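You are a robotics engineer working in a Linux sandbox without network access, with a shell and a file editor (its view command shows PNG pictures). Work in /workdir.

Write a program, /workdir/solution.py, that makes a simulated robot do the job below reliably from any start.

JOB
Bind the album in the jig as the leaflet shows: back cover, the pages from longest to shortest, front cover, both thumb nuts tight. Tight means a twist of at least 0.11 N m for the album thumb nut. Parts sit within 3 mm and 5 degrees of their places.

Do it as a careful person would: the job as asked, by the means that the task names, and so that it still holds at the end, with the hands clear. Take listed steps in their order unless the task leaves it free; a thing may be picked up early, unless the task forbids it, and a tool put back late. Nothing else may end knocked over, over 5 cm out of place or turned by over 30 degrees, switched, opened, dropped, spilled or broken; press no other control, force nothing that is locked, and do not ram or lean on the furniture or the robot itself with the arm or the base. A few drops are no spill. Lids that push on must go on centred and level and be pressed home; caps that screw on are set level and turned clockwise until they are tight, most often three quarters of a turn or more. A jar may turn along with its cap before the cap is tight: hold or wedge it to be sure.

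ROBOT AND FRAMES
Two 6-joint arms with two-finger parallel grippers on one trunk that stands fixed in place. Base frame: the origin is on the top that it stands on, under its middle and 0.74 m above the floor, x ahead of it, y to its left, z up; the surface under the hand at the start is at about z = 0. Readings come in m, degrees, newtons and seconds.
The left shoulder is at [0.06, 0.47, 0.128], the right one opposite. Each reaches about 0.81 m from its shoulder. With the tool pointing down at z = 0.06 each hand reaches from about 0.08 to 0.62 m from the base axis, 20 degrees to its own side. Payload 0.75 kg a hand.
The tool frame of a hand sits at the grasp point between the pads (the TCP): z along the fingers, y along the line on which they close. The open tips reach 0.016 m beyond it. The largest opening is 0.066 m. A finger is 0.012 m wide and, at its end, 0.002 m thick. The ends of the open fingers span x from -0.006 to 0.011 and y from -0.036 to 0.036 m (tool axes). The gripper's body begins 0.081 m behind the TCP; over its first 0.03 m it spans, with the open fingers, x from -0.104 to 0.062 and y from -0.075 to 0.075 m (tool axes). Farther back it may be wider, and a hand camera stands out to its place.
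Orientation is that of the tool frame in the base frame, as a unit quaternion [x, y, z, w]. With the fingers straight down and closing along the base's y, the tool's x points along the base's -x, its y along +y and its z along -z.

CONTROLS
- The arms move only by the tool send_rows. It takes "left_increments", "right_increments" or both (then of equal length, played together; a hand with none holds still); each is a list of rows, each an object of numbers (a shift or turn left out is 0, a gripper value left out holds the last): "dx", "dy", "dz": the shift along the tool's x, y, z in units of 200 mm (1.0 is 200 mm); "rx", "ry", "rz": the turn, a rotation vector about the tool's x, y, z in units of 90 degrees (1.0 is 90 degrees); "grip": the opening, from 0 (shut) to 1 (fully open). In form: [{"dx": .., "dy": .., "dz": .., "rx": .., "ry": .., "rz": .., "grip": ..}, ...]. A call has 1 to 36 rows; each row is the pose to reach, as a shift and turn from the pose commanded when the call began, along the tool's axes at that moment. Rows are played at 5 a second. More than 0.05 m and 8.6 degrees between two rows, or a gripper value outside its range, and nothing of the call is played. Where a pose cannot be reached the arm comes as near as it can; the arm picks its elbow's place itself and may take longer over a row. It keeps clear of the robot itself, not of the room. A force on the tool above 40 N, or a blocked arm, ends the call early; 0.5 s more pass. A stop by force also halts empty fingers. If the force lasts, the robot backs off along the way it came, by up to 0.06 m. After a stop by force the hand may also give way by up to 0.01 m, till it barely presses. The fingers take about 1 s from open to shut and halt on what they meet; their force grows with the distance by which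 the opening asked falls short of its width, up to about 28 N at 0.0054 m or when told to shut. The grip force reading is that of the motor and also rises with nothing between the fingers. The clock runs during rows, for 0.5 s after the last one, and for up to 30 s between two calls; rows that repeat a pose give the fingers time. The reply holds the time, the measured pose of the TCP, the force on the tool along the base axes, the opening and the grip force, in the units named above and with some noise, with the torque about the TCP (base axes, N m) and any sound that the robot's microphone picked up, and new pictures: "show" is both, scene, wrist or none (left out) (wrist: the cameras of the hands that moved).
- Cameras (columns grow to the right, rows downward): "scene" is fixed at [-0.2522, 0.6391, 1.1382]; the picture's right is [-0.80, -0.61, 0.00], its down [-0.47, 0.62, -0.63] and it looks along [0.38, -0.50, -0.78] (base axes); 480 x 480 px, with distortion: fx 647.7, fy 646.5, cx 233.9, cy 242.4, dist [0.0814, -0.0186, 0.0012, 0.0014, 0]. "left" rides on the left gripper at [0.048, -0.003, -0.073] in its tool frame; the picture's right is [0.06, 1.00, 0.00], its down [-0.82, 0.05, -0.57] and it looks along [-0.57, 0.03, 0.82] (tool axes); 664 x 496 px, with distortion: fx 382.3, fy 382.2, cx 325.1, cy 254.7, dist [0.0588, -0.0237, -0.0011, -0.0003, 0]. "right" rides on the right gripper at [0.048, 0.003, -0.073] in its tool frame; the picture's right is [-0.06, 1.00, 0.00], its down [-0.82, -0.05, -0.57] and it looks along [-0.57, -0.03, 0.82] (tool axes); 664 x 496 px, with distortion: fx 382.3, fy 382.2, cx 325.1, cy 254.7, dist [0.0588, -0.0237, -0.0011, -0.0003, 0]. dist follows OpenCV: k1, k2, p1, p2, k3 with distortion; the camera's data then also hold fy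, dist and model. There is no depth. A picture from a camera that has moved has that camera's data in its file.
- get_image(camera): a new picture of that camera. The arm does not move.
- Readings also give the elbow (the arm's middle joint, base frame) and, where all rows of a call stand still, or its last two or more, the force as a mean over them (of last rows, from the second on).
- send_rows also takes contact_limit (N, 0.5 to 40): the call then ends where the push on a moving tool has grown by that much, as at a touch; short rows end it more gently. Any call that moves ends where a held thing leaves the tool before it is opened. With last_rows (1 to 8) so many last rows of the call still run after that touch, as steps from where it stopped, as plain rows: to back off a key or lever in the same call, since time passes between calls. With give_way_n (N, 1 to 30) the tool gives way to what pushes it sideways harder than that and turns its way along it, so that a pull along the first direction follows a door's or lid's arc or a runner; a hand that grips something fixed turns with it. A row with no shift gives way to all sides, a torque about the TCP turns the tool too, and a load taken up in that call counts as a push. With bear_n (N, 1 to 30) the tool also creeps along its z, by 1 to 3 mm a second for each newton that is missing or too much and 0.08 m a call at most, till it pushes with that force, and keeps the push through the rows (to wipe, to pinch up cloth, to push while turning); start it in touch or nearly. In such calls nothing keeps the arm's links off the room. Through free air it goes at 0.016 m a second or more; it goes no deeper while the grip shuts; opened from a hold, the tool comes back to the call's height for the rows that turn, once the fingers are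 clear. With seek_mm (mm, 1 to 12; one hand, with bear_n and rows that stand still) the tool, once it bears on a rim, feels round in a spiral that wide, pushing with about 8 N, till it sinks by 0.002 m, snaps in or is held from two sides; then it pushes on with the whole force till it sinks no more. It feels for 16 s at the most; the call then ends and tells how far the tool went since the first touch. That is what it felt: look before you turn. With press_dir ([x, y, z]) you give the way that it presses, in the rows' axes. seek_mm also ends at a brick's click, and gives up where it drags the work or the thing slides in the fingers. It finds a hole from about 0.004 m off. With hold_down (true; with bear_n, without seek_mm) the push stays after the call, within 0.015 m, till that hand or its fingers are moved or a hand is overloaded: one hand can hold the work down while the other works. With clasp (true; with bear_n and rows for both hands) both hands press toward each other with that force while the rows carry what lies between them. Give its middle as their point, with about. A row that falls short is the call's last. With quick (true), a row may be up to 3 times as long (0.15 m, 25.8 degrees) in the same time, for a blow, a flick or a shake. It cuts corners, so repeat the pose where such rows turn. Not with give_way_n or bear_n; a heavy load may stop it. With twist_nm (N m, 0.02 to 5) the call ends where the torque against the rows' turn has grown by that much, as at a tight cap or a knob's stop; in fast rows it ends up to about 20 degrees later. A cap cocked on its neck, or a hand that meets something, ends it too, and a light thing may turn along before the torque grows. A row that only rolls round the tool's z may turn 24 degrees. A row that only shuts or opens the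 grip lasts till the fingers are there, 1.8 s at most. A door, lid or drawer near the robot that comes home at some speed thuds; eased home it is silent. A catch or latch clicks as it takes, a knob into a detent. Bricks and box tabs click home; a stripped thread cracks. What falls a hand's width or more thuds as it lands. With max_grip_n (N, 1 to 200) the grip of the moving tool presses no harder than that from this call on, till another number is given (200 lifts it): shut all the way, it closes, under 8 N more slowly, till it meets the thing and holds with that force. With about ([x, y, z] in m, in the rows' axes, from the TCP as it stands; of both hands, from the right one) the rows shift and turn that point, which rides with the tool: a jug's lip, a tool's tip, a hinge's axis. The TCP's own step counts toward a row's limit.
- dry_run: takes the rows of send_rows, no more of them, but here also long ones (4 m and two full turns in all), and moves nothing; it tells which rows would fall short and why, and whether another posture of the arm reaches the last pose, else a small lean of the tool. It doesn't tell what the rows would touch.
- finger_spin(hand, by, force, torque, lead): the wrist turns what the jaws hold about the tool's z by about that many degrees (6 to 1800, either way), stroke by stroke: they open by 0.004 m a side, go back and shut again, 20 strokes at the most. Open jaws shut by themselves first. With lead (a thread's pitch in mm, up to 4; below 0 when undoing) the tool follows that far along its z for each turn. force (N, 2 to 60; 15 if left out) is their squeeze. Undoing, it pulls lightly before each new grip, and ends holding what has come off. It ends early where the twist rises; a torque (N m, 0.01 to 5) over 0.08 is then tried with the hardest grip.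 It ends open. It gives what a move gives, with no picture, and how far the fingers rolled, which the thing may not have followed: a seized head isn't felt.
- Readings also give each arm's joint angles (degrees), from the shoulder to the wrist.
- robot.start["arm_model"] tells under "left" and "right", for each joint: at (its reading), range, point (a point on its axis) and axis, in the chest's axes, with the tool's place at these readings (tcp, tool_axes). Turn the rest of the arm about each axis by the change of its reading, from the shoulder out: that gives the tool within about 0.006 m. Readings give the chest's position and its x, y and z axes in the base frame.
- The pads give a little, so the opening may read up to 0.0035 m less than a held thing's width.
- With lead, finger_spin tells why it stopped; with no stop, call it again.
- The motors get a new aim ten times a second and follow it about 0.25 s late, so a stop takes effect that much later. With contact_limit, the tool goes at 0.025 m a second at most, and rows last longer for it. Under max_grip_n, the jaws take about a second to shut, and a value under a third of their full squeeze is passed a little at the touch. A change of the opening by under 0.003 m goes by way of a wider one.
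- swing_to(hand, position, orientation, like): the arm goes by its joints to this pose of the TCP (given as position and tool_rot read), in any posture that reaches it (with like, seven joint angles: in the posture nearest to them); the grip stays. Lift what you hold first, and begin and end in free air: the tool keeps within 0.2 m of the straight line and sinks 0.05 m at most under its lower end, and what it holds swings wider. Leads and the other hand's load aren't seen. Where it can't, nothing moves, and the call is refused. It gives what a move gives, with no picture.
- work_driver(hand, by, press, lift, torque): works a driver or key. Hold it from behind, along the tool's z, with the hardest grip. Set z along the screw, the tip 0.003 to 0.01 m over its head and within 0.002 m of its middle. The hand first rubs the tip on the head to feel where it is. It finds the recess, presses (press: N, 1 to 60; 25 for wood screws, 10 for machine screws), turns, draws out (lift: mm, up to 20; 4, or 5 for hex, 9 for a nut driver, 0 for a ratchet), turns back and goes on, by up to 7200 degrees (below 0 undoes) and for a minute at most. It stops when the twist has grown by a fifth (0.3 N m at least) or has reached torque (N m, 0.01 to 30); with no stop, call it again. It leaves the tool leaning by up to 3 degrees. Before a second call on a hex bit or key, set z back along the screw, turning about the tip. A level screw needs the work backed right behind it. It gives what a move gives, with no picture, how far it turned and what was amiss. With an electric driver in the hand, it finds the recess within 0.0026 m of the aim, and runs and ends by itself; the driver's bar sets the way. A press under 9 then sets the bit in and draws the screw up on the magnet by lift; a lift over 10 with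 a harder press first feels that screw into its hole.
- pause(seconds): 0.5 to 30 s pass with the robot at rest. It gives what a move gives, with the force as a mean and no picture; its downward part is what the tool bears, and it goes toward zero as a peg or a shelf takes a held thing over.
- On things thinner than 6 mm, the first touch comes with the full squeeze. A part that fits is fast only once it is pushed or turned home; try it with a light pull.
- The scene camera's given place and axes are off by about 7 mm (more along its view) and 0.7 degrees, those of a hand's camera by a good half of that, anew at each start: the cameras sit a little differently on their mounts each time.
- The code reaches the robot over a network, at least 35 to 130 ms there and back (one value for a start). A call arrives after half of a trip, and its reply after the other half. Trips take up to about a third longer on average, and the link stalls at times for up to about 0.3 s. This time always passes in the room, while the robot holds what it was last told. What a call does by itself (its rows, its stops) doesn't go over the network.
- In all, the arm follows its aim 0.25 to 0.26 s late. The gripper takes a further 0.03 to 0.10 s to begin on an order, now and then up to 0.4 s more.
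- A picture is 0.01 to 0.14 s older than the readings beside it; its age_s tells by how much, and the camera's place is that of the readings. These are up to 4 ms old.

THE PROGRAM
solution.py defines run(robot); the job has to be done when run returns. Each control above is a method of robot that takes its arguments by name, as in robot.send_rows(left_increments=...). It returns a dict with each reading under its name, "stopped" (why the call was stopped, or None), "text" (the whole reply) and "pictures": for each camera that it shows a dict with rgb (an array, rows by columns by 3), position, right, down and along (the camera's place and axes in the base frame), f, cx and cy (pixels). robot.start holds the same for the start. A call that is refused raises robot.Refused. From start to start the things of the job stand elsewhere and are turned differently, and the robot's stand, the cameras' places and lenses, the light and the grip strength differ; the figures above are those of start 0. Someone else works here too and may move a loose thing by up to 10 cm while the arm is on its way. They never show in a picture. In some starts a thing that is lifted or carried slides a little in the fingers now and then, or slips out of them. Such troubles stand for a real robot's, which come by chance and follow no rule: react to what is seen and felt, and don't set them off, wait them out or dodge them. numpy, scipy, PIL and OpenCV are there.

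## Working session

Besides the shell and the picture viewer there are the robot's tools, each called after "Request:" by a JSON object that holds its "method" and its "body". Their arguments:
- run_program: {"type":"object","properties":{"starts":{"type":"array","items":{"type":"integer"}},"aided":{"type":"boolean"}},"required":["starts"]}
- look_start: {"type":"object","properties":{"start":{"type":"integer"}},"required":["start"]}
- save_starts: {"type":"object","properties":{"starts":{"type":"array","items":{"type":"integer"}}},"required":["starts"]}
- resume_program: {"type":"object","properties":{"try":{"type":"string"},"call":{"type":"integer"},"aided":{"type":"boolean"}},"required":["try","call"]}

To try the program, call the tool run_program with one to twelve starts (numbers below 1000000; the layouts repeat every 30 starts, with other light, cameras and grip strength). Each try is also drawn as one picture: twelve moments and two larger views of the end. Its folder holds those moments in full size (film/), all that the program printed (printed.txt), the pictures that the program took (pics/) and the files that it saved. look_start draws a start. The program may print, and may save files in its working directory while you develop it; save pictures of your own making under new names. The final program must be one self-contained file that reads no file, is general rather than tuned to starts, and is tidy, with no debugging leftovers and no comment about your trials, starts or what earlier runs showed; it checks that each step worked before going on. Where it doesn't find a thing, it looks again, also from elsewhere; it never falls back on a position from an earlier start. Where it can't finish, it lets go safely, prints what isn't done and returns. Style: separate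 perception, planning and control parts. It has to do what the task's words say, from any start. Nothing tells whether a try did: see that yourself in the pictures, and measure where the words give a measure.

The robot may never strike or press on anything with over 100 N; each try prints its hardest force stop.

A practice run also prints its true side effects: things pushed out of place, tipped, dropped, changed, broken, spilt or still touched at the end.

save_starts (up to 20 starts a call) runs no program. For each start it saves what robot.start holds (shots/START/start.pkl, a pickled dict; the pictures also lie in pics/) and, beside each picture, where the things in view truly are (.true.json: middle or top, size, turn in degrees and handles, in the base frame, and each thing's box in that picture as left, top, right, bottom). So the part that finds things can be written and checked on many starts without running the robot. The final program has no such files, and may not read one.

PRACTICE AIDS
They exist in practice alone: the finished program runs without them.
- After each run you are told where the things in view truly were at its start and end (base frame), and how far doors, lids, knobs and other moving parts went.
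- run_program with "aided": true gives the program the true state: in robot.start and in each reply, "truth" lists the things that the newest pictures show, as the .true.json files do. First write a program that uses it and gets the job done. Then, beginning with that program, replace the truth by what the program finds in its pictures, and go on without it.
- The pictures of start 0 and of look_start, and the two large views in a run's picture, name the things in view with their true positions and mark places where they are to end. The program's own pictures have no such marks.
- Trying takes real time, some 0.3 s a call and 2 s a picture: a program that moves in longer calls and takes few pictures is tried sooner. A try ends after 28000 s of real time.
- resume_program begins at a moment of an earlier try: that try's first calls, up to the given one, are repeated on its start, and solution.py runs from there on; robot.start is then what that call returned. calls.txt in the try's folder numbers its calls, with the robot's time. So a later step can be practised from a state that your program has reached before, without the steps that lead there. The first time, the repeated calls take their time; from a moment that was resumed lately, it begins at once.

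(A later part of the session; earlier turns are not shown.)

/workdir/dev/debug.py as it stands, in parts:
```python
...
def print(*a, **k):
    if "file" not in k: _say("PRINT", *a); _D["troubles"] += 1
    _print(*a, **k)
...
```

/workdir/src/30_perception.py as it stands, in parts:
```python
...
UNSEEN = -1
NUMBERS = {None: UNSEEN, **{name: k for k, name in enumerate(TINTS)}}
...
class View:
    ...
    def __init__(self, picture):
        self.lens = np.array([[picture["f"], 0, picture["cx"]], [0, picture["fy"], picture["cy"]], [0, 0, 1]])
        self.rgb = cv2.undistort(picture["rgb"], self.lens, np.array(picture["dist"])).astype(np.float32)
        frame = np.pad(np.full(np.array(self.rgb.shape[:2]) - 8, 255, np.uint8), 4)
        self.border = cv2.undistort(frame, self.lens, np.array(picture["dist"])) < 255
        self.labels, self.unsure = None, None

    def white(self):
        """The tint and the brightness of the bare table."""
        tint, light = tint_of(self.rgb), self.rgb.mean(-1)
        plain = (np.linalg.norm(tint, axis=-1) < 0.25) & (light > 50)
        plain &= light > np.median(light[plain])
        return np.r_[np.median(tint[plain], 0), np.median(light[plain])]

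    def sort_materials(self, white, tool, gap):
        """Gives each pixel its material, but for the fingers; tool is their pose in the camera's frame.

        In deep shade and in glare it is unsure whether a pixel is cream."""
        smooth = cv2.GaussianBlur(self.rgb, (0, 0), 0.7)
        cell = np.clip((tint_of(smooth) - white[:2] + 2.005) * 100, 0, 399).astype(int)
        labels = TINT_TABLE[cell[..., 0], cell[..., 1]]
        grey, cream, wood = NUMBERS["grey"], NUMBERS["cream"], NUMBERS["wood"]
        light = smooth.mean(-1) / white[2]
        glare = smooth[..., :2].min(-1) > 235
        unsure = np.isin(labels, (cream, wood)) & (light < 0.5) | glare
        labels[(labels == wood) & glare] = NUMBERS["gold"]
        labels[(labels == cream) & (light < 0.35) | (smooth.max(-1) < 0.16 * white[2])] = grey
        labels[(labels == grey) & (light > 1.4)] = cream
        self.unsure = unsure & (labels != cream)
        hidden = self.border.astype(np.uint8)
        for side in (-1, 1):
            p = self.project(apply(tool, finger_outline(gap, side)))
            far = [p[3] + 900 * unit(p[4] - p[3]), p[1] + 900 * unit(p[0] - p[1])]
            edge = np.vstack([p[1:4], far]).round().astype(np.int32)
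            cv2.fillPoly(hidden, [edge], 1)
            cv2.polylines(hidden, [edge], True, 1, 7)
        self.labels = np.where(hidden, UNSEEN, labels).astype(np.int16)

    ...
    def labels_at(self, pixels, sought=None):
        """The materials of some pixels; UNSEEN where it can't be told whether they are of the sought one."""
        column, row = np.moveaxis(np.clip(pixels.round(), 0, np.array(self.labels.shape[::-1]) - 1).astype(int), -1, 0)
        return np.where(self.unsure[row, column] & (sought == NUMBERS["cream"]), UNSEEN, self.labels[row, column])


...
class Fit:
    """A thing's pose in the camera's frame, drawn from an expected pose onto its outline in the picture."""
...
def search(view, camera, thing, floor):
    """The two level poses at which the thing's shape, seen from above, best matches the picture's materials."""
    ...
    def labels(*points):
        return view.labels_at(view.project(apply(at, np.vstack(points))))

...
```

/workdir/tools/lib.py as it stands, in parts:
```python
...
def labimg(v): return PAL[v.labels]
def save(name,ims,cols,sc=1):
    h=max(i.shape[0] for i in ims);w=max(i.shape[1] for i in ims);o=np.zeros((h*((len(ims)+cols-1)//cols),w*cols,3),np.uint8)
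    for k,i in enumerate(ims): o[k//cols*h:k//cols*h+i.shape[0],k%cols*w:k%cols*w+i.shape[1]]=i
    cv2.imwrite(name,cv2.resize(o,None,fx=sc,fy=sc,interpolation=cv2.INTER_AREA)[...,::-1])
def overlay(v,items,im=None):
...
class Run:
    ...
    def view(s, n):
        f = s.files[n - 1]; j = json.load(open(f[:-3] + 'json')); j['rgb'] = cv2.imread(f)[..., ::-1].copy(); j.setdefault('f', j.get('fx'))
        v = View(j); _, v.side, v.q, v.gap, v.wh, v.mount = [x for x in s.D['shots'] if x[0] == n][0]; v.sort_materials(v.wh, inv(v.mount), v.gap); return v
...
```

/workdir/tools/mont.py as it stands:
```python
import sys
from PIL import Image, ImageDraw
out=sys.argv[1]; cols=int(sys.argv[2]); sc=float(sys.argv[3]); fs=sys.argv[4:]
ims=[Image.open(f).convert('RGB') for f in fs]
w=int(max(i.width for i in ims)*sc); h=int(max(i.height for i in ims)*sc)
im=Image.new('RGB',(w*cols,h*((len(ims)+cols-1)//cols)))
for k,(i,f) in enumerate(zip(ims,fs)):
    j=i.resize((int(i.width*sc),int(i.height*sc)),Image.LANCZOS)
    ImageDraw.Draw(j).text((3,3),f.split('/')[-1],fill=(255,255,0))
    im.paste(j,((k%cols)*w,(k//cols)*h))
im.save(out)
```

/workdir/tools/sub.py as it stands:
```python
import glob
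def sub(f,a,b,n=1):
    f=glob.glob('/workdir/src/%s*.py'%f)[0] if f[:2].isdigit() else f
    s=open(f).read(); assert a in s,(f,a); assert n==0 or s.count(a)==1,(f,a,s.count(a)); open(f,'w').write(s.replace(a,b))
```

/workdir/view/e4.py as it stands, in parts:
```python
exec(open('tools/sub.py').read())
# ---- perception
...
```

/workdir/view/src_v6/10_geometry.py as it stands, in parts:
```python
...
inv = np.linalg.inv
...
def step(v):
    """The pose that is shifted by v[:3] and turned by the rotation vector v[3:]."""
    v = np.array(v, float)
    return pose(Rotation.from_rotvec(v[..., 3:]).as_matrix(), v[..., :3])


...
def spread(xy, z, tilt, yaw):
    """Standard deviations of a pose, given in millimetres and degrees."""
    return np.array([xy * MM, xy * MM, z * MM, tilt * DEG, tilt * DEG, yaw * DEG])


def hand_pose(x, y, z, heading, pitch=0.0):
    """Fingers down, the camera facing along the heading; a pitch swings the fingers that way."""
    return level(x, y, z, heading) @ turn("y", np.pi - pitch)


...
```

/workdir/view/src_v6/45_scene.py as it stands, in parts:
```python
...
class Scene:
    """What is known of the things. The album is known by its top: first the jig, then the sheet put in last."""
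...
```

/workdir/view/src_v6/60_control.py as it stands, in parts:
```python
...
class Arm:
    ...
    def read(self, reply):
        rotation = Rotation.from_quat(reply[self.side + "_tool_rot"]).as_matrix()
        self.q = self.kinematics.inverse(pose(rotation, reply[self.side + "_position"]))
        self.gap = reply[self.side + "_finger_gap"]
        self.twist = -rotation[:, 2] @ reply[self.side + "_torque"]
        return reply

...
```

Request:
{"method": "run_program", "body": {"starts": [29,5,12,16,22,8]}}

```text
start 29: the program ran to its end; ended at 1307 s after 917 calls; force stops 0; side effects: none; picture: runs/040_start29/film.png
truly, at the start (base frame, m): binding jig middle [0.232, -0.043, 0.013], turned -27.0 degrees; album back cover middle [0.28, 0.101, 0.034], turned 2.0 degrees; album page middle [0.289, -0.4, 0.018], turned -6.0 degrees; album page middle [0.306, -0.249, 0.018], turned -6.0 degrees; album page middle [0.27, 0.329, 0.018], turned 2.0 degrees; album page middle [0.28, -0.476, 0.018], turned -6.0 degrees; album page middle [0.297, -0.324, 0.018], turned -6.0 degrees; album page middle [0.277, 0.177, 0.018], turned 2.0 degrees; album front cover middle [0.273, 0.253, 0.018], turned 2.0 degrees; album thumb nut middle [0.157, 0.134, 0.013], turned -88.0 degrees; album thumb nut middle [0.18, -0.273, 0.013], turned -96.0 degrees; album leaflet middle [0.527, -0.071, 0.133], turned -90.0 degrees; second album board middle [0.268, -0.359, 0.008], turned -96.0 degrees; first album board middle [0.25, 0.214, 0.008], turned -88.0 degrees
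truly, at the end (base frame, m): binding jig middle [0.232, -0.043, 0.013], turned -27.0 degrees; album back cover middle [0.232, -0.043, 0.04], turned -28.0 degrees; album page middle [0.228, -0.042, 0.028], turned -27.0 degrees; album page middle [0.224, -0.039, 0.031], turned -28.0 degrees; album page middle [0.22, -0.036, 0.034], turned -28.0 degrees; album page middle [0.214, -0.035, 0.037], turned -28.0 degrees; album page middle [0.211, -0.031, 0.04], turned -28.0 degrees; album page middle [0.207, -0.03, 0.043], turned -28.0 degrees; album front cover middle [0.202, -0.027, 0.046], turned -28.0 degrees; album thumb nut middle [0.185, 0.003, 0.055], turned 155.0 degrees; album thumb nut middle [0.238, -0.025, 0.055], turned -117.0 degrees; second album board middle [0.268, -0.359, 0.008], turned -96.0 degrees; first album board middle [0.25, 0.214, 0.008], turned -88.0 degrees
dropped on purpose
the back cover is caught; lifting it again
dropped on purpose
dropped on purpose
dropped on purpose
dropped on purpose

start 5: the program ran to its end; ended at 890 s after 575 calls; force stops 0; side effects: none; picture: runs/040_start5/film.png
truly, at the start (base frame, m): binding jig middle [0.285, -0.03, 0.013], turned -90.0 degrees; album back cover middle [0.339, 0.148, 0.034], turned 5.0 degrees; album page middle [0.306, -0.366, 0.018], turned -12.0 degrees; album page middle [0.337, -0.217, 0.018], turned -12.0 degrees; album page middle [0.32, 0.375, 0.018], turned 5.0 degrees; album page middle [0.291, -0.44, 0.018], turned -12.0 degrees; album page middle [0.322, -0.291, 0.018], turned -12.0 degrees; album page middle [0.333, 0.223, 0.018], turned 5.0 degrees; album front cover middle [0.326, 0.299, 0.018], turned 5.0 degrees; album thumb nut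 middle [0.214, 0.175, 0.013], turned -85.0 degrees; album thumb nut middle [0.21, -0.229, 0.013], turned -102.0 degrees; second album board middle [0.29, -0.323, 0.008], turned -102.0 degrees; album leaflet middle [0.583, -0.024, 0.133], turned -90.0 degrees; first album board middle [0.305, 0.259, 0.008], turned -85.0 degrees
truly, at the end (base frame, m): binding jig middle [0.285, -0.03, 0.013], turned -90.0 degrees; album back cover middle [0.285, -0.03, 0.04], turned -90.0 degrees; album page middle [0.284, -0.025, 0.028], turned -90.0 degrees; album page middle [0.284, -0.021, 0.031], turned -90.0 degrees; album page middle [0.285, -0.016, 0.034], turned -90.0 degrees; album page middle [0.284, -0.011, 0.037], turned -91.0 degrees; album page middle [0.284, -0.006, 0.04], turned -90.0 degrees; album page middle [0.285, 0.0, 0.043], turned -90.0 degrees; album front cover middle [0.285, 0.004, 0.046], turned -91.0 degrees; album thumb nut middle [0.214, 0.175, 0.013], turned -85.0 degrees; album thumb nut middle [0.262, -0.119, 0.034], turned -106.0 degrees; second album board middle [0.29, -0.323, 0.008], turned -102.0 degrees; first album board middle [0.305, 0.259, 0.008], turned -85.0 degrees
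the back cover is not seen in the fingers
dropped on purpose
dropped on purpose
the first thumb nut is not found
no arm can turn the first thumb nut upright
no arm can turn the first thumb nut upright
no arm can turn the first thumb nut upright
no arm can turn the first thumb nut upright
no arm can turn the first thumb nut upright
not done: first thumb nut, second thumb nut

start 12: the program ran to its end; ended at 1361 s after 923 calls; force stops 0; side effects: none; picture: runs/040_start12/film.png
truly, at the start (base frame, m): binding jig middle [0.285, -0.03, 0.013], turned -90.0 degrees; album back cover middle [0.316, 0.16, 0.034], turned -8.0 degrees; album page middle [0.307, -0.358, 0.018], turned -4.0 degrees; album page middle [0.318, -0.207, 0.018], turned -4.0 degrees; album page middle [0.35, 0.385, 0.018], turned -8.0 degrees; album page middle [0.302, -0.434, 0.018], turned -4.0 degrees; album page middle [0.313, -0.282, 0.018], turned -4.0 degrees; album page middle [0.327, 0.235, 0.018], turned -8.0 degrees; album front cover middle [0.339, 0.31, 0.018], turned -8.0 degrees; album thumb nut middle [0.197, 0.196, 0.013], turned -178.0 degrees; album thumb nut middle [0.194, -0.236, 0.013], turned -94.0 degrees; first album board middle [0.308, 0.276, 0.008], turned -98.0 degrees; second album board middle [0.285, -0.319, 0.008], turned -94.0 degrees; album leaflet middle [0.578, -0.051, 0.133], turned -88.0 degrees
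truly, at the end (base frame, m): binding jig middle [0.285, -0.03, 0.013], turned -90.0 degrees; album back cover middle [0.285, -0.03, 0.04], turned -90.0 degrees; album page middle [0.285, -0.025, 0.028], turned -91.0 degrees; album page middle [0.285, -0.02, 0.031], turned -91.0 degrees; album page middle [0.285, -0.015, 0.034], turned -91.0 degrees; album page middle [0.285, -0.01, 0.037], turned -91.0 degrees; album page middle [0.285, -0.004, 0.04], turned -92.0 degrees; album page middle [0.285, 0.0, 0.043], turned -91.0 degrees; album front cover middle [0.286, 0.005, 0.046], turned -91.0 degrees; album thumb nut middle [0.305, 0.034, 0.055], turned 155.0 degrees; album thumb nut middle [0.304, -0.026, 0.055], turned -176.0 degrees; second album board middle [0.285, -0.319, 0.008], turned -94.0 degrees; first album board middle [0.308, 0.275, 0.008], turned -99.0 degrees
dropped on purpose
dropped on purpose
dropped on purpose
dropped on purpose

start 16: the program ran to its end; ended at 635 s after 402 calls; force stops 0; side effects: none; picture: runs/040_start16/film.png
truly, at the start (base frame, m): binding jig middle [0.285, -0.03, 0.013], turned -90.0 degrees; album back cover middle [0.311, 0.156, 0.034], turned -12.0 degrees; album page middle [0.315, -0.378, 0.018], turned -17.0 degrees; album page middle [0.358, -0.232, 0.018], turned -17.0 degrees; album page middle [0.359, 0.378, 0.018], turned -12.0 degrees; album page middle [0.293, -0.451, 0.018], turned -17.0 degrees; album page middle [0.337, -0.305, 0.018], turned -17.0 degrees; album page middle [0.327, 0.23, 0.018], turned -12.0 degrees; album front cover middle [0.343, 0.304, 0.018], turned -12.0 degrees; album thumb nut middle [0.2, 0.219, 0.013], turned -102.0 degrees; album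 thumb nut middle [0.23, -0.234, 0.013], turned -107.0 degrees; album leaflet middle [0.581, -0.01, 0.133], turned -89.0 degrees; second album board middle [0.302, -0.334, 0.008], turned -107.0 degrees; first album board middle [0.311, 0.272, 0.008], turned -102.0 degrees
truly, at the end (base frame, m): binding jig middle [0.285, -0.03, 0.013], turned -90.0 degrees; album back cover middle [0.286, -0.03, 0.04], turned -90.0 degrees; album page middle [0.286, -0.028, 0.029], turned -90.0 degrees; album page middle [0.286, -0.023, 0.032], turned -89.0 degrees; album page middle [0.286, -0.017, 0.035], turned -90.0 degrees; album page middle [0.286, -0.011, 0.038], turned -89.0 degrees; album page middle [0.247, -0.02, 0.024], turned -89.0 degrees; album page middle [0.327, 0.23, 0.018], turned -12.0 degrees; album front cover middle [0.343, 0.304, 0.018], turned -12.0 degrees; album thumb nut middle [0.23, -0.234, 0.013], turned -107.0 degrees; second album board middle [0.302, -0.334, 0.008], turned -107.0 degrees; first album board middle [0.311, 0.272, 0.008], turned -102.0 degrees
dropped on purpose
the right hand could not be lined up
the right hand could not be lined up
the right hand could not be lined up
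the right hand could not be lined up
the right hand could not be lined up
the right hand could not be lined up
not done: orange page, red page, front cover, first thumb nut, second thumb nut

start 22: the program ran to its end; ended at 1354 s after 925 calls; force stops 0; side effects: none; picture: runs/040_start22/film.png
truly, at the start (base frame, m): binding jig middle [0.252, -0.09, 0.013], turned 148.0 degrees; album back cover middle [0.248, 0.09, 0.034], turned -6.0 degrees; album page middle [0.278, -0.39, 0.018], turned 0.0 degrees; album page middle [0.277, -0.238, 0.018], turned 0.0 degrees; album page middle [0.272, 0.317, 0.018], turned -6.0 degrees; album page middle [0.279, -0.466, 0.018], turned 0.0 degrees; album page middle [0.278, -0.314, 0.018], turned 0.0 degrees; album page middle [0.256, 0.166, 0.018], turned -6.0 degrees; album front cover middle [0.264, 0.242, 0.018], turned -6.0 degrees; album thumb nut middle [0.13, 0.141, 0.013], turned -96.0 degrees; album thumb nut middle [0.156, -0.277, 0.013], turned -90.0 degrees; album leaflet middle [0.529, -0.075, 0.133], turned -88.0 degrees; first album board middle [0.235, 0.206, 0.008], turned -96.0 degrees; second album board middle [0.253, -0.352, 0.008], turned -90.0 degrees
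truly, at the end (base frame, m): binding jig middle [0.252, -0.09, 0.013], turned 148.0 degrees; album back cover middle [0.253, -0.09, 0.04], turned -33.0 degrees; album page middle [0.249, -0.087, 0.028], turned -32.0 degrees; album page middle [0.244, -0.085, 0.031], turned -33.0 degrees; album page middle [0.241, -0.083, 0.034], turned -34.0 degrees; album page middle [0.236, -0.079, 0.037], turned -33.0 degrees; album page middle [0.232, -0.077, 0.04], turned -33.0 degrees; album page middle [0.228, -0.074, 0.043], turned -33.0 degrees; album front cover middle [0.224, -0.072, 0.046], turned -34.0 degrees; album thumb nut middle [0.209, -0.04, 0.055], turned -125.0 degrees; album thumb nut middle [0.259, -0.072, 0.055], turned -33.0 degrees; second album board middle [0.253, -0.352, 0.008], turned -90.0 degrees; first album board middle [0.235, 0.206, 0.008], turned -96.0 degrees
dropped on purpose
dropped on purpose
dropped on purpose
dropped on purpose
dropped on purpose

start 8: the program ran to its end; ended at 1067 s after 705 calls; force stops 0; side effects: none; picture: runs/040_start8/film.png
truly, at the start (base frame, m): binding jig middle [0.335, -0.03, 0.013], turned -90.0 degrees; album back cover middle [0.358, 0.13, 0.034], turned -1.0 degrees; album page middle [0.388, -0.375, 0.018], turned -2.0 degrees; album page middle [0.392, -0.223, 0.018], turned -2.0 degrees; album page middle [0.362, 0.358, 0.018], turned -1.0 degrees; album page middle [0.386, -0.451, 0.018], turned -2.0 degrees; album page middle [0.39, -0.299, 0.018], turned -2.0 degrees; album page middle [0.359, 0.206, 0.018], turned -1.0 degrees; album front cover middle [0.361, 0.282, 0.018], turned -1.0 degrees; album thumb nut middle [0.236, 0.17, 0.013], turned -91.0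 degrees; album thumb nut middle [0.277, -0.24, 0.013], turned 67.0 degrees; first album board middle [0.335, 0.244, 0.008], turned -91.0 degrees; second album board middle [0.364, -0.336, 0.008], turned -92.0 degrees; album leaflet middle [0.625, -0.03, 0.133], turned -90.0 degrees
truly, at the end (base frame, m): binding jig middle [0.335, -0.03, 0.013], turned -90.0 degrees; album back cover middle [0.335, -0.03, 0.04], turned -90.0 degrees; album page middle [0.335, -0.026, 0.028], turned -90.0 degrees; album page middle [0.334, -0.02, 0.031], turned -92.0 degrees; album page middle [0.334, -0.016, 0.034], turned -92.0 degrees; album page middle [0.334, -0.011, 0.037], turned -91.0 degrees; album page middle [0.334, -0.005, 0.04], turned -90.0 degrees; album page middle [0.334, -0.002, 0.043], turned -90.0 degrees; album front cover middle [0.334, 0.005, 0.046], turned -90.0 degrees; album thumb nut middle [0.236, 0.17, 0.013], turned -91.0 degrees; album thumb nut middle [0.344, -0.025, 0.06], turned -65.0 degrees; second album board middle [0.364, -0.336, 0.008], turned -92.0 degrees; first album board middle [0.335, 0.244, 0.008], turned -91.0 degrees
dropped on purpose
dropped on purpose
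the right arm stopped: stopped in row 13 (right hand): the held thing left the tool; the commanded pose is now the measured one
dropped on purpose
dropped on purpose
dropped on purpose
the first thumb nut lies another way than it seemed
the first thumb nut lies another way than it seemed
the first thumb nut does not sit on a post
the first thumb nut is not seen where it was
the first thumb nut lies another way than it seemed
the first thumb nut lies another way than it seemed
not done: first thumb nut, second thumb nut
```

```bash
cd /workdir; for f in runs/0[234]*/log.txt; do grep -nE "not seen in the fingers|held thing left" $f | grep PRINT | cut -d: -f1 | while read n; do echo "== $f"; head -$n $f | grep -E "PICK|opening|move|PRINT" | tail -4 | cut -c1-150; done; done 2>/dev/null | tail -70
```

```text
== runs/023_start19/log.txt
[983.4 c727 p31]   move l to [306.   -11.73  98.35 117.05   5.  ] err [-0.51  0.19 -0.39 -0.32 -0.12 -0.45] F [5.8, -11.2, -0.7]
[984.7 c728 p31]   move l to [306.   -11.73  92.56 117.05   5.  ] err [-0.17 -0.52  2.51 -0.34 -0.38 -0.51] F [0.7, 1.3, 2.0]
[985.6 c729 p31]   move l to [306.   -11.73  92.56 117.05   5.  ] err [-0.31 -0.41 -0.8  -0.32 -0.37 -0.12] F [1.7, -3.2, 1.5]
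[986.7 c731 p32] PRINT the second thumb nut is not seen in the fingers
== runs/025_start19/log.txt
[827.3 c581 p18]   opening r 0 -> 0.0206 32.8
[836.5 c584 p18]   opening r 35 -> 0.0357 0.1
[842.6 c588 p19]   opening r 0 -> 0.0209 33.1
[846.5 c589 p19] PRINT the right arm stopped: stopped in row 15 (right hand): the held thing left the tool; the commanded pose is now the measured one
== runs/025_start19/log.txt
[863.7 c601 p20]   move r to [307.37 -71.01  74.66  33.19   0.  ] err [ 0.11 -0.05 -1.11  0.14 -0.35 -0.03] F [3.4, 5.9, -0.9]
[864.8 c602 p20]   move r to [307.37 -71.01  70.49  33.19   0.  ] err [-0.29 -0.84 -1.84  0.19 -0.1   0.07] F [2.0, 1.9, 2.0]
[867.4 c605 p21]   opening r 0 -> 0.0208 32.7
[871.2 c606 p21] PRINT the right arm stopped: stopped in row 15 (right hand): the held thing left the tool; the commanded pose is now the measured one
== runs/032_start61/log.txt
[588.5 c369 p71]   move l to [287.74 -37.51  87.21  89.85   5.  ] err [ 0.35 -1.06  0.81  0.08 -0.47  0.05] F [6.7, -13.3, 0.0]
[589.6 c370 p71]   move l to [287.74 -37.51  83.1   89.85   5.  ] err [-0.05 -0.15  1.12 -0.09 -0.62  0.03] F [6.9, -14.8, -0.4]
[590.6 c371 p71]   move l to [287.74 -37.51  83.1   89.85   5.  ] err [-0.76  1.33 -0.01  0.16 -0.22  0.02] F [4.9, -9.6, -1.4]
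[591.7 c373 p72] PRINT the front cover is not seen in the fingers
== runs/032_start78/log.txt
[778.5 c536 p99]   move l to [ 253.89 -119.16   28.14  108.22   20.  ] err [ 0.84  0.36 -1.49 -0.14 -0.19 -0.14] F [1.9, -3.2, 2.6]
[780.1 c537 p99]   opening l 0 -> 0.021 31.3
[781.7 c538 p99]   move l to [ 254.61 -118.8    46.57  108.28   20.09] err [-1.04  0.02  1.99  0.14 -0.23 -0.06] F [2.3, -5.8, -3.5]
[783.9 c541 p100] PRINT the left arm stopped: stopped in row 1 (left hand): the held thing left the tool; the commanded pose is now the measured one
== runs/033_start76/log.txt
[990.8 c698 p110]   move l to [306.28  30.09  76.59 -85.79   0.  ] err [-0.71  1.76 -2.66  0.11 -0.26 -0.31] F [-1.4, 2.2, 1.6]
[991.8 c699 p110]   move l to [306.28  30.09  72.43 -85.79   0.  ] err [-0.32  0.47 -1.31  0.03 -0.19  0.02] F [-2.7, 5.7, 0.7]
[994.8 c702 p111]   opening l 0 -> 0.0208 32.3
[999.3 c707 p111] PRINT the left arm stopped: stopped in row 1 (left hand): the held thing left the tool; the commanded pose is now the measured one
== runs/033_start81/log.txt
[318.5 c176 p37]   move l to [ 295.8   325.26   36.66 -177.22   10.  ] err [-0.16 -0.29  0.11 -0.16 -0.13  0.46] F [1.0, 1.2, 2.9]
[319.7 c177 p37]   move l to [ 295.8   325.26   30.19 -177.22   10.  ] err [-0.07 -1.26  0.25  0.16 -0.11  0.19] F [0.7, -1.4, 3.2]
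[321.5 c178 p37]   opening l 0 -> 0.0548 21.8
[323.9 c179 p37] PRINT the left arm stopped: stopped in row 4 (left hand): the held thing left the tool; the commanded pose is now the measured one
== runs/033_start81/log.txt
[1065.8 c678 p126]   move r to [ 208.65 -292.59   27.24 -129.94    0.  ] err [-0.54 -0.69 -0.15 -0.18 -0.18  0.14] F [0.9, 1.8, 3.5]
[1067.4 c679 p126]   opening r 0 -> 0.0204 22.4
[1068.8 c680 p126]   move r to [ 208.02 -293.98   46.1  -130.33    0.02] err [-0.6   0.41  0.67 -0.16  0.15 -0.11] F [-0.7, -1.4, -4.6]
[1072.2 c683 p127] PRINT the right arm stopped: stopped in row 6 (right hand): the held thing left the tool; the commanded pose is now the measured on
== runs/035_start81/log.txt
[770.1 c381 p71]   move r to [ 187.4  -274.58   29.56  134.85   40.  ] err [ 0.26 -0.62 -0.28  0.38 -0.02  0.19] F [-0.3, 0.2, 2.6]
[771.3 c382 p71]   opening r 0 -> 0.0206 22.1
[772.7 c383 p71]   move r to [ 187.26 -274.87   49.    134.82   40.25] err [-0.26  1.05  0.56 -0.15  0.05  0.1 ] F [1.1, -1.5, -3.8]
[773.8 c385 p72] PRINT the second thumb nut is not seen in the fingers
== runs/038_start19/log.txt
[374.5 c225 p43]   move r to [ 328.25 -243.52   28.56  176.11    0.  ] err [-0.94 -0.37  0.89 -0.04 -0.2   0.18] F [0.7, -0.3, 1.9]
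[376.2 c226 p43]   opening r 0 -> 0.0552 32.8
[377.5 c227 p43]   move r to [ 326.51 -244.99   48.43  175.71    0.32] err [ 0.81  1.07  0.52 -0.   -0.01  0.01] F [-0.8, -0.6, -3.7]
[381.3 c230 p44] PRINT the right arm stopped: stopped in row 6 (right hand): the held thing left the tool; the commanded pose is now the measured one
== runs/039_start87/log.txt
[136.4 c58 p15]   move l to [286.9  -14.75  56.39  89.36   0.08] err [-0.32  0.23 -0.65  0.12  0.01  0.23] F [0.9, -4.1, 1.9]
[137.4 c59 p15]   move l to [286.9  -14.75  52.82  89.36   0.08] err [ 0.59  0.33  1.61 -0.03  0.17 -0.42] F [-1.6, 2.2, 0.9]
[138.5 c60 p15]   move l to [286.9  -14.75  52.82  89.36   0.08] err [ 0.39  0.13 -1.27 -0.04  0.01 -0.1 ] F [1.5, -1.6, 2.0]
[139.6 c62 p16] PRINT the back cover is not seen in the fingers
== runs/040_start5/log.txt
[134.5 c58 p15]   move l to [283.06 -14.66  58.35  90.55   0.44] err [ 0.89 -1.63  2.37 -0.1  -0.36 -0.25] F [1.0, -2.4, 3.0]
[135.5 c59 p15]   move l to [283.06 -14.66  56.45  90.55   0.44] err [-0.6  -1.18  2.32  0.22 -0.38  0.31] F [0.1, -2.9, 2.8]
[136.5 c60 p15]   move l to [283.06 -14.66  52.17  90.55   0.44] err [-0.36 -0.74  0.42  0.38 -0.06  0.2 ] F [1.0, -2.0, 3.0]
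[137.6 c62 p16] PRINT the back cover is not seen in the fingers
== runs/040_start8/log.txt
[507.7 c312 p58]   opening r 0 -> 0.0549 32.5
[509.3 c313 p58]   move r to [324.39 -57.12  72.29 103.19   1.02] err [-2.95 -0.95 -3.59  0.72 -0.17 -0.12] F [0.6, 0.0, -4.6]
[513.6 c317 p59]   move r to [321.25 -57.37  97.48 103.31   0.57] err [-0.66 -1.59 -3.68  0.22 -0.1  -0.09] F [0.0, -0.7, -4.6]
[516.7 c318 p59] PRINT the right arm stopped: stopped in row 13 (right hand): the held thing left the tool; the commanded pose is now the measured one
```

```bash
cd /workdir; for s in 039_start87 040_start5; do n=$(grep -n "not seen in the fingers" runs/$s/log.txt | head -1 | cut -d: -f1); sed -n "$((n-14)),$((n+12))p" runs/$s/log.txt | grep -v "move" | cut -c1-170; done; python3 tools/mont.py view/m1.png 2 0.8 runs/039_start87/fit_015.jpg runs/039_start87/fit_016.jpg runs/040_start5/fit_015.jpg runs/040_start5/fit_016.jpg
```

```text
[130.6 c54 p15]     fit blue page 1.00 34/34 d [ 0.89 -1.71 -0.94 -0.29 -0.27  0.72] sd [0.51 1.27 0.61 0.4  0.35 0.59]
[130.6 c54 p15]     fit first thumb nut 0.73 19/26 d [ 0.59  1.87  0.13  0.02  0.01 -0.05] sd [0.22 2.73 1.29 0.99 0.91 3.  ]
[130.6 c54 p15]   noticed [('jig', array([286.98, -31.94,  -0.03,  89.64,   0.01]))] misfits [1.1  1.98]
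[130.6 c54 p15]   album [287.06 -31.9   -0.32  89.69   0.16]
[138.5 c60 p15]   lowered, left -1.3
[139.6 c62 p16]     fit back cover 0.63 131/203 d [ 0.54  0.18  0.45 -0.1   0.47 -0.17] sd [0.29 0.03 0.07 0.2  0.07 0.03]
[139.6 c62 p16]     fit back cover 0.65 131/203 d [ 0.43  0.18  0.47 -0.1   0.45 -0.17] sd [0.33 0.03 0.08 0.2  0.08 0.04]
[139.6 c62 p16]   held False [ 17.19  -0.19 -12.62  -0.07  -0.03   0.29]
[139.6 c62 p16] PRINT the back cover is not seen in the fingers
[152.7 c69 p16]   lowered, left -0.0
[154.0 c70 p16]   opening l 66 -> 0.0663 0.1
[156.6 c71 p16] STEP back cover
[160.5 c74 p17]   find back cover pic 17 [304.49 142.43  16.01  -6.17   0.01]
[129.8 c55 p15]     fit jig 0.89 92/104 d [-0.41  0.32 -1.04  0.23 -0.35 -0.02] sd [0.1  0.3  0.31 0.38 0.16 0.15]
[129.8 c55 p15]     fit blue page 0.93 37/38 d [ 0.36 -1.33 -1.59 -0.17 -0.25  0.49] sd [1.07 1.54 0.83 0.37 0.46 0.79]
[129.8 c55 p15]     fit first thumb nut 0.79 54/36 d [ 0.05  0.01 -1.46 -0.2  -0.2   0.03] sd [0.21 2.35 1.12 0.71 0.77 3.  ]
[129.8 c55 p15]   noticed [('jig', array([283.12, -31.29,  -0.04,  90.11,   0.01]))] misfits [2.28 1.69 1.41]
[129.8 c55 p15]   album [282.89 -31.4   -0.78  90.12   0.3 ]
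[136.5 c60 p15]   lowered, left 0.4
[137.6 c62 p16]     fit back cover 0.69 151/215 d [-0.39  0.02  0.74  0.13  0.27 -0.26] sd [0.06 0.04 0.09 0.17 0.06 0.05]
[137.6 c62 p16]     fit back cover 0.69 152/215 d [-0.38  0.03  0.74  0.11  0.27 -0.25] sd [0.06 0.04 0.08 0.15 0.06 0.05]
[137.6 c62 p16]   held False [ 16.63  -0.02 -11.97   0.26   0.35  -0.44]
[137.6 c62 p16] PRINT the back cover is not seen in the fingers
[151.9 c70 p16]   lowered, left 0.1
[153.1 c71 p16]   opening l 66 -> 0.0658 0.0
[155.7 c72 p16] STEP back cover
```

View /workdir/view/m1.png

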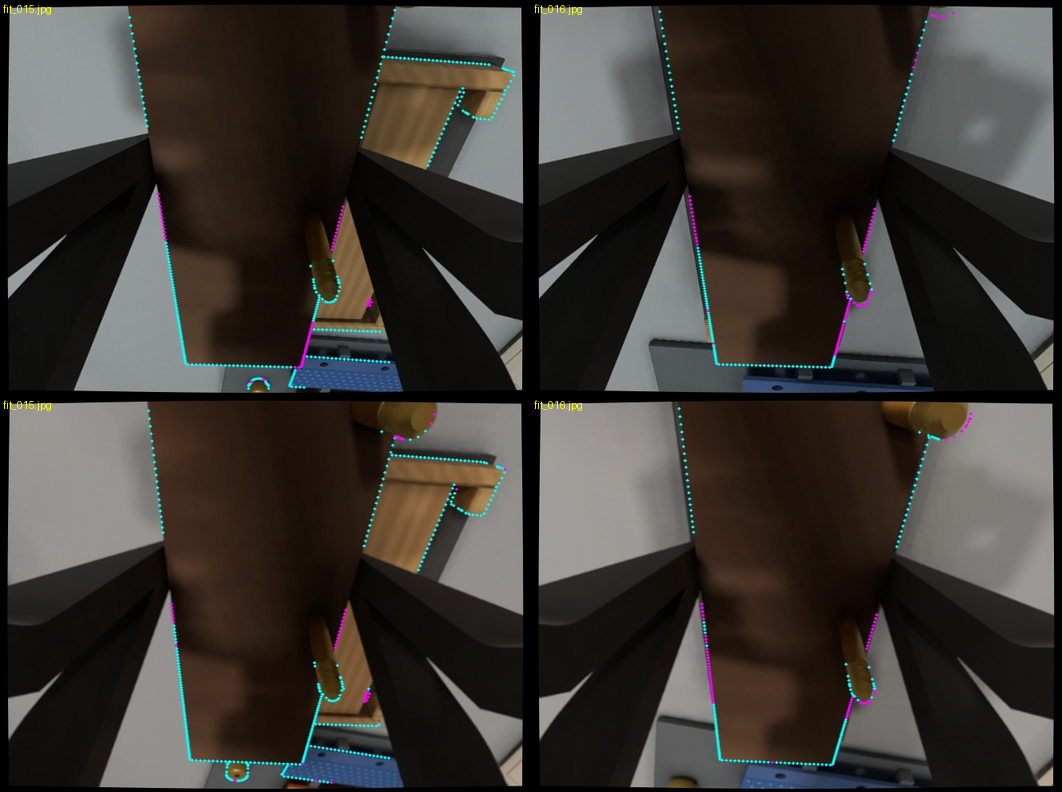

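```bash
cd /workdir; cat > tools/shares.py <<'E'
import sys,re,glob,numpy as np
from collections import defaultdict
np.set_printoptions(precision=2,suppress=True,linewidth=200)
H=defaultdict(list)
for tag in sys.argv[1:]:
  for R in sorted(glob.glob('/workdir/runs/%s_*'%tag)):
    L=open(R+'/log.txt').read().split('\n')
    for i,l in enumerate(L):
        kind='held' if '   held ' in l else 'check_at' if '   check_at ' in l else None
        m=kind and re.search(r'p(\d+)\]\s+fit (.*?) (\d\.\d\d) (\d+)/(\d+)',L[i-1])
        if m: H[kind,m[2].replace('first ','').replace('second ','')].append((float(m[3]),int(m[4]),R.split('runs/')[1].replace('_start','_'),int(m[1])))
for k,v in sorted(H.items()):
    v.sort(); print(k,len(v),np.percentile([x[0] for x in v],[0,2,10,50]),'count',min(x[1] for x in v),' '.join('%.2f:%s/%d'%(x[0],x[2],x[3]) for x in v[:4] if x[0]<0.82))
E
python3 tools/shares.py 032 033 039 040
cat > view/w1.py <<'E'
exec(open('/workdir/tools/lib.py').read())
ims=[]
for tag,n in (('039_start87',16),('040_start5',16)):
    v=Run(tag).view(n); ims+=[np.clip(v.rgb*3,0,255).astype(np.uint8),labimg(v)]; print(v.wh, v.rgb[280,200:215].round(), v.rgb[280,420:430].round())
save('view/m1.png',ims,2,0.8)
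E
python3 view/w1.py | cut -c1-100 | tr '\n' ' ' | cut -c1-1500
```

```text
('check_at', 'back cover') 42 [0.85 0.86 0.87 0.91] count 130 
('check_at', 'blue page') 42 [0.86 0.91 0.93 0.99] count 117 
('check_at', 'front cover') 41 [0.98 0.99 0.99 1.  ] count 111 
('check_at', 'green page') 42 [0.88 0.9  0.93 0.99] count 119 
('check_at', 'orange page') 41 [0.81 0.93 0.99 1.  ] count 106 0.81:032_65/58
('check_at', 'purple page') 42 [0.91 0.91 0.94 0.98] count 119 
('check_at', 'red page') 41 [0.98 0.99 0.99 1.  ] count 117 
('check_at', 'thumb nut') 297 [0.   0.83 0.87 0.92] count 0 0.00:040_8/125 0.78:039_88/82 0.81:033_84/105 0.81:039_95/82
('check_at', 'yellow page') 42 [0.98 0.99 0.99 1.  ] count 122 
('held', 'back cover') 180 [0.65 0.74 0.83 0.91] count 131 0.65:039_87/16 0.69:040_5/16 0.72:032_61/16 0.73:039_89/14
('held', 'blue page') 174 [0.88 0.9  0.96 0.99] count 122 
('held', 'front cover') 178 [0.64 0.79 0.88 0.98] count 80 0.64:032_61/72 0.71:032_61/78 0.73:032_61/80 0.75:040_22/84
('held', 'green page') 172 [0.84 0.86 0.92 0.97] count 131 
('held', 'orange page') 187 [0.8  0.96 0.99 1.  ] count 120 0.80:032_65/57
('held', 'purple page') 173 [0.82 0.87 0.94 0.98] count 140 
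('held', 'red page') 168 [0.88 0.92 0.98 1.  ] count 122 
('held', 'thumb nut') 320 [0.71 0.8  0.9  0.97] count 39 0.71:032_86/78 0.75:033_71/81 0.78:040_8/122 0.78:040_12/96
('held', 'yellow page') 177 [0.86 0.93 0.97 1.  ] count 134 
[ -0.03  -0.02 160.67] [[48. 49. 48.]  [49. 49. 48.]  [51. 50. 48.]  [47. 43. 40.]  [23. 18. 13.]  [20. 13.  8.]  [21. 14.  8.]  [22. 15.  8.]  [24. 16.  9.]  [24. 16. 10.]  [23. 15.  9.]  [24. 15. 10.]  [24. 16. 10.]  [24. 16. 10.]  [24. 16. 10.]] [[ 18.  10.   6.]  [ 20.  12.   7.]  [ 23.  16.  13.]  [ 32.  28.  26.]  [ 42.  41.  40.]  [ 63.  64.  64.]  [ 94.  96.  97.]  [ 98. 101. 102.]  [ 97. 100. 101.]  [ 98. 101. 102.]] [  0.03  -0.   165.  ] [[135. 133. 131.]  [135. 132. 131.]  [132. 129. 128.]  [130. 127. 126.]  [130. 127. 125.]  [130. 126. 123.]  [129. 126. 124.]  [128. 125. 123.]  [128. 126. 123.]  [129. 126. 124.]  [127. 125. 122.]  [121. 119. 116.]  [101.  98.  96.]  [ 72.  69.  67.]  [ 56.  53.  51.]] [[17.  9.  6.]  [17.  9.  6.]  [18. 10.  6.]  [19. 10.  6.]  [20. 11.  6.]  [21. 12.  7.]  [21. 12.  8.]  [23. 15. 11.]  [25. 19. 15.]  [29. 24. 20.]] 
```

View /workdir/view/m1.png

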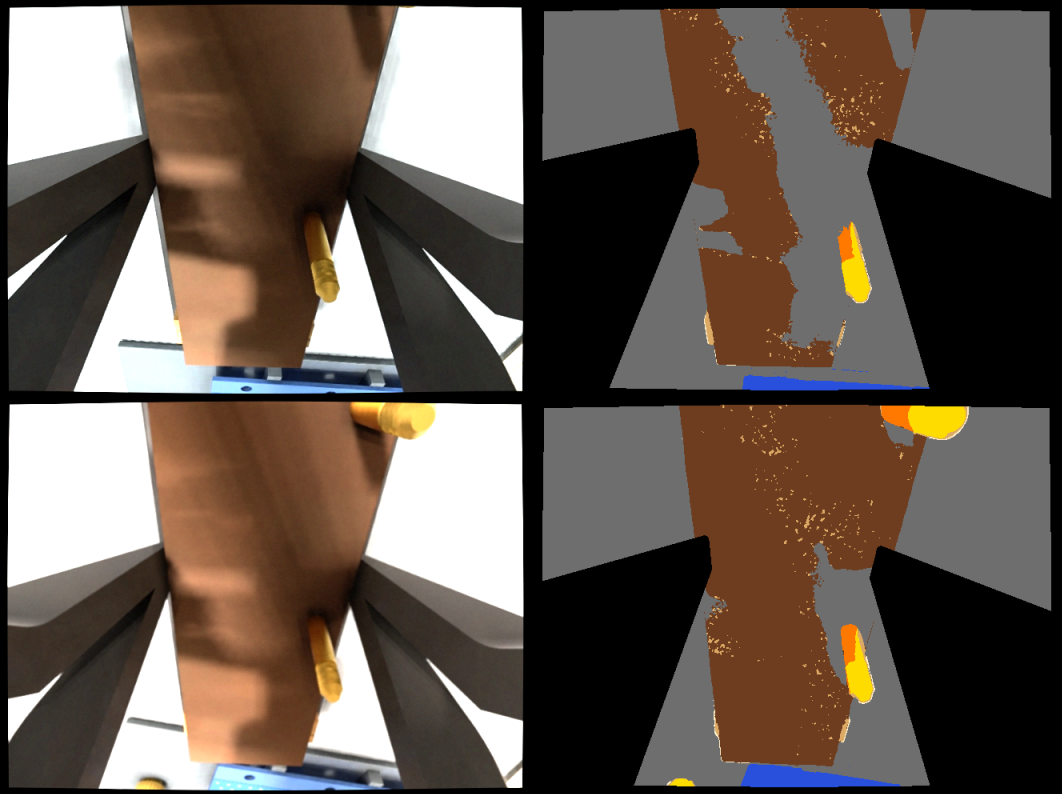

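```bash
cd /workdir; cat > tools/slides.py <<'E'
import sys,re,glob,numpy as np
np.set_printoptions(precision=1,suppress=True,linewidth=200)
for tag in sys.argv[1:]:
  for R in sorted(glob.glob('/workdir/runs/%s_*'%tag)):
    prev=None
    for l in open(R+'/log.txt'):
        if 'PICK' in l: prev=None; name=re.search(r'PICK (.*?) (left|right)',l)[1]; k=0
        m=re.search(r'p(\d+)\]\s+held True \[(.*)\]',l)
        if m:
            v=np.array(m[2].split(),float); k+=1
            if prev is not None:
                d=v-prev
                if abs(v[5])>150: d[3:]=0
                if abs(d[:3]).max()>1.6 or abs(d[3:5]).max()>3: print(R.split('runs/')[1],m[1],name,'look',k,d)
            prev=v
E
python3 tools/slides.py 032 033 039 040
```

```text
032_start61 57 orange page look 4 [-1.7 -0.1  0.4  0.3  0.7  0.3]
032_start62 39 green page look 2 [ 0.9 -0.  -1.7 -0.2 -3.8  0. ]
032_start63 16 back cover look 3 [ 0.4 -0.  -2.9  0.1 -2.2  0.2]
032_start63 42 green page look 4 [-2.4  0.2  0.5 -0.2  0.6 -0.3]
032_start66 39 green page look 2 [ 1.1 -0.1 -1.  -0.2 -4.6  0.8]
032_start66 50 yellow page look 4 [-1.8 -0.1  0.3  0.1  0.6  0.2]
032_start66 57 orange page look 3 [ 0.6  0.  -4.1  0.2 -2.1  0.2]
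032_start69 33 blue page look 4 [-3.2 -0.1  0.6  0.2  0.9  0.3]
032_start78 24 purple page look 3 [-0.3  0.1 -3.9  0.3  1.2  0. ]
032_start78 127 second thumb nut look 2 [ 1.  -0.1 -2.6 -0.6 -3.2 -0. ]
032_start86 79 first thumb nut look 2 [-2.2 -0.2  0.  -0.6  3.2  0.1]
033_start71 47 yellow page look 2 [ 0.9 -0.  -1.4  0.  -4.4  0.3]
033_start71 63 red page look 2 [ 1.4  0.3 -0.7  0.9 -6.1 -0.4]
033_start71 79 first thumb nut look 2 [ 1.3 -0.1 -3.2 -0.4 -3.8  0. ]
033_start74 24 purple page look 3 [ 0.8 -0.  -2.1 -0.  -3.3  0. ]
033_start75 56 orange page look 2 [ 0.6  0.  -4.2  0.2 -2.   0.2]
033_start77 15 back cover look 2 [ 0.1  0.  -2.8  0.2 -1.   0. ]
033_start77 23 purple page look 2 [ 1.  -0.  -2.2  0.  -3.8  0.1]
033_start77 71 front cover look 2 [ 0.5  0.1 -4.2  0.5 -1.9 -0.2]
033_start80 65 red page look 4 [-2.6  0.2  0.8 -0.3  1.1 -0.5]
033_start81 32 blue page look 3 [ 0.9 -0.  -1.9 -0.2 -4.1  0.1]
033_start81 43 green page look 2 [ 1.1  0.1 -1.6  0.2 -4.3 -0.2]
033_start81 51 yellow page look 2 [ 0.9 -0.1 -1.4 -0.  -4.4  0.5]
033_start82 39 green page look 2 [-2.1  0.2 -1.2  0.   0.   0. ]
033_start82 98 second thumb nut look 2 [ 0.9  0.  -3.2  0.1 -2.9  0. ]
033_start82 104 second thumb nut look 8 [-1.  -0.1  0.4 -0.9  3.   0. ]
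033_start83 23 purple page look 2 [ 0.7 -0.1 -2.2 -0.3 -3.4  0.1]
033_start84 23 purple page look 2 [ 1.3  0.  -3.3  0.1 -4.2 -0. ]
033_start84 61 orange page look 4 [ 0.4 -0.1 -3.9 -0.2 -1.4 -0.1]
039_start115 16 back cover look 3 [ 0.8 -0.1 -5.5 -0.4 -2.2 -0. ]
039_start79 65 red page look 4 [-1.7  0.1  0.4 -0.1  0.6 -0.2]
039_start87 54 yellow page look 2 [ 0.8 -0.  -1.6 -0.1 -3.5  0.1]
039_start87 70 red page look 2 [ 0.3  0.  -4.1  0.  -1.9  0.1]
039_start88 32 blue page look 3 [ 0.2  0.1 -2.8  0.   0.   0. ]
039_start88 41 green page look 4 [-3.2  0.2  0.6 -0.2  0.8 -0.3]
039_start88 55 orange page look 2 [ 0.7 -0.1 -5.8 -0.5 -2.6  0.3]
039_start88 71 front cover look 2 [ 0.4  0.  -3.9 -0.  -2.1 -0.1]
039_start89 41 green page look 4 [-2.2  0.2  0.6 -0.1  0.6 -0.2]
039_start89 63 red page look 2 [ 0.8  0.  -6.9  0.  -2.7 -0.4]
039_start90 49 yellow page look 4 [1.6 0.  0.  0.1 0.  0. ]
039_start91 47 yellow page look 2 [ 0.7 -0.  -1.4 -0.2 -3.2 -0.1]
039_start91 65 red page look 4 [-1.7  0.5  0.8  0.4  0.2 -0.1]
039_start94 39 green page look 2 [ 1.1 -0.1 -1.5 -0.3 -4.8  0.1]
039_start95 47 yellow page look 2 [ 0.4 -0.1 -2.8  0.   0.   0. ]
039_start95 65 red page look 4 [-2.  -0.2  0.7  0.1  0.2  0.1]
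039_start95 72 front cover look 3 [ 0.9  0.1 -5.6 -0.  -3.   0. ]
039_start96 47 yellow page look 2 [ 1.8  0.1 -2.4  0.5 -8.  -0.4]
040_start12 41 green page look 4 [-2.2  0.4  0.9 -0.   0.3 -0.1]
040_start22 49 green page look 2 [ 0.3  0.1 -2.8  0.   0.   0. ]
040_start8 82 orange page look 2 [-0.7 -0.1 -6.2  0.   0.   0. ]
```

```bash
cd /workdir; python3 - <<'E'
exec(open('tools/sub.py').read())
sub('30','''        self.labels, self.unsure = None, None
''','''        self.labels, self.dark, self.maybe_cream = None, None, None
''')
sub('30','''        In deep shade and in glare it is unsure whether a pixel is cream."""''','''        In deep shade it is unsure what a pixel is; in shade and in glare, whether it is cream."""''')
sub('30','''        unsure = np.isin(labels, (cream, wood)) & (light < 0.5) | glare
        labels[(labels == wood) & glare] = NUMBERS["gold"]
        labels[(labels == cream) & (light < 0.35) | (smooth.max(-1) < 0.16 * white[2])] = grey
        labels[(labels == grey) & (light > 1.4)] = cream
        self.unsure = unsure & (labels != cream)
''','''        unsure = np.isin(labels, (cream, wood)) & (light < 0.5) | glare
        self.dark = smooth.max(-1) < 0.16 * white[2]
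        labels[(labels == wood) & glare] = NUMBERS["gold"]
        labels[(labels == cream) & (light < 0.35) | self.dark] = grey
        labels[(labels == grey) & (light > 1.4)] = cream
        self.maybe_cream = unsure & (labels != cream)
''')
sub('30','''        return np.where(self.unsure[row, column] & (sought == NUMBERS["cream"]), UNSEEN, self.labels[row, column])
''','''        unsure = (self.maybe_cream[row, column] & (sought == NUMBERS["cream"])
                  | self.dark[row, column] & (sought == NUMBERS["brown"]))
        return np.where(unsure, UNSEEN, self.labels[row, column])
''')
sub('30','In deep shade it is unsure what a pixel is; in shade and in glare, whether it is cream.','In deep shade it is unsure whether a pixel is brown; in shade and in glare, whether it is cream.')
E
cat > view/w2.py <<'E'
exec(open('/workdir/tools/lib.py').read())
import re
ims=[]
for tag,n in (('039_start87',16),('040_start5',16),('032_start61',16),('039_start89',14),('032_start61',72),('032_start61',78),('032_start61',80),('040_start22',84)):
    r=Run(tag); v=r.view(n); L=open(r.R+'/log.txt').read()
    m=re.search(r'p%d\]\s+fit (\w+ \w+) (\S+).*\n(?:.*fit.*\n)?.*held \w+ \[(.*)\]'%n,L)
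    th=[t for t in Scene().sheets if t.name==m[1]][0]
    at=inv(v.mount)@inv(hand_pose(0,0,0,0)@step(np.array(m[3].split(),float)*spread(1,1,1,1)))
    f=Fit(v,th,at,spread(3,2,2,2)); print(tag,n,m[1],m[2],'->%.2f %d'%(f.share,f.count))
    if n>20: ims+=[overlay(v,[(th,f.at,[])]),labimg(v)]
save('view/m1.png',ims,4,0.55)
E
python3 view/w2.py
```

```text
039_start87 16 back cover 0.63 ->0.81 127
040_start5 16 back cover 0.69 ->0.75 153
032_start61 16 back cover 0.72 ->0.88 175
039_start89 14 back cover 0.73 ->0.76 147
032_start61 72 front cover 0.64 ->0.99 85
032_start61 78 front cover 0.71 ->0.94 104
032_start61 80 front cover 0.73 ->0.99 97
040_start22 84 front cover 0.75 ->0.74 92
```

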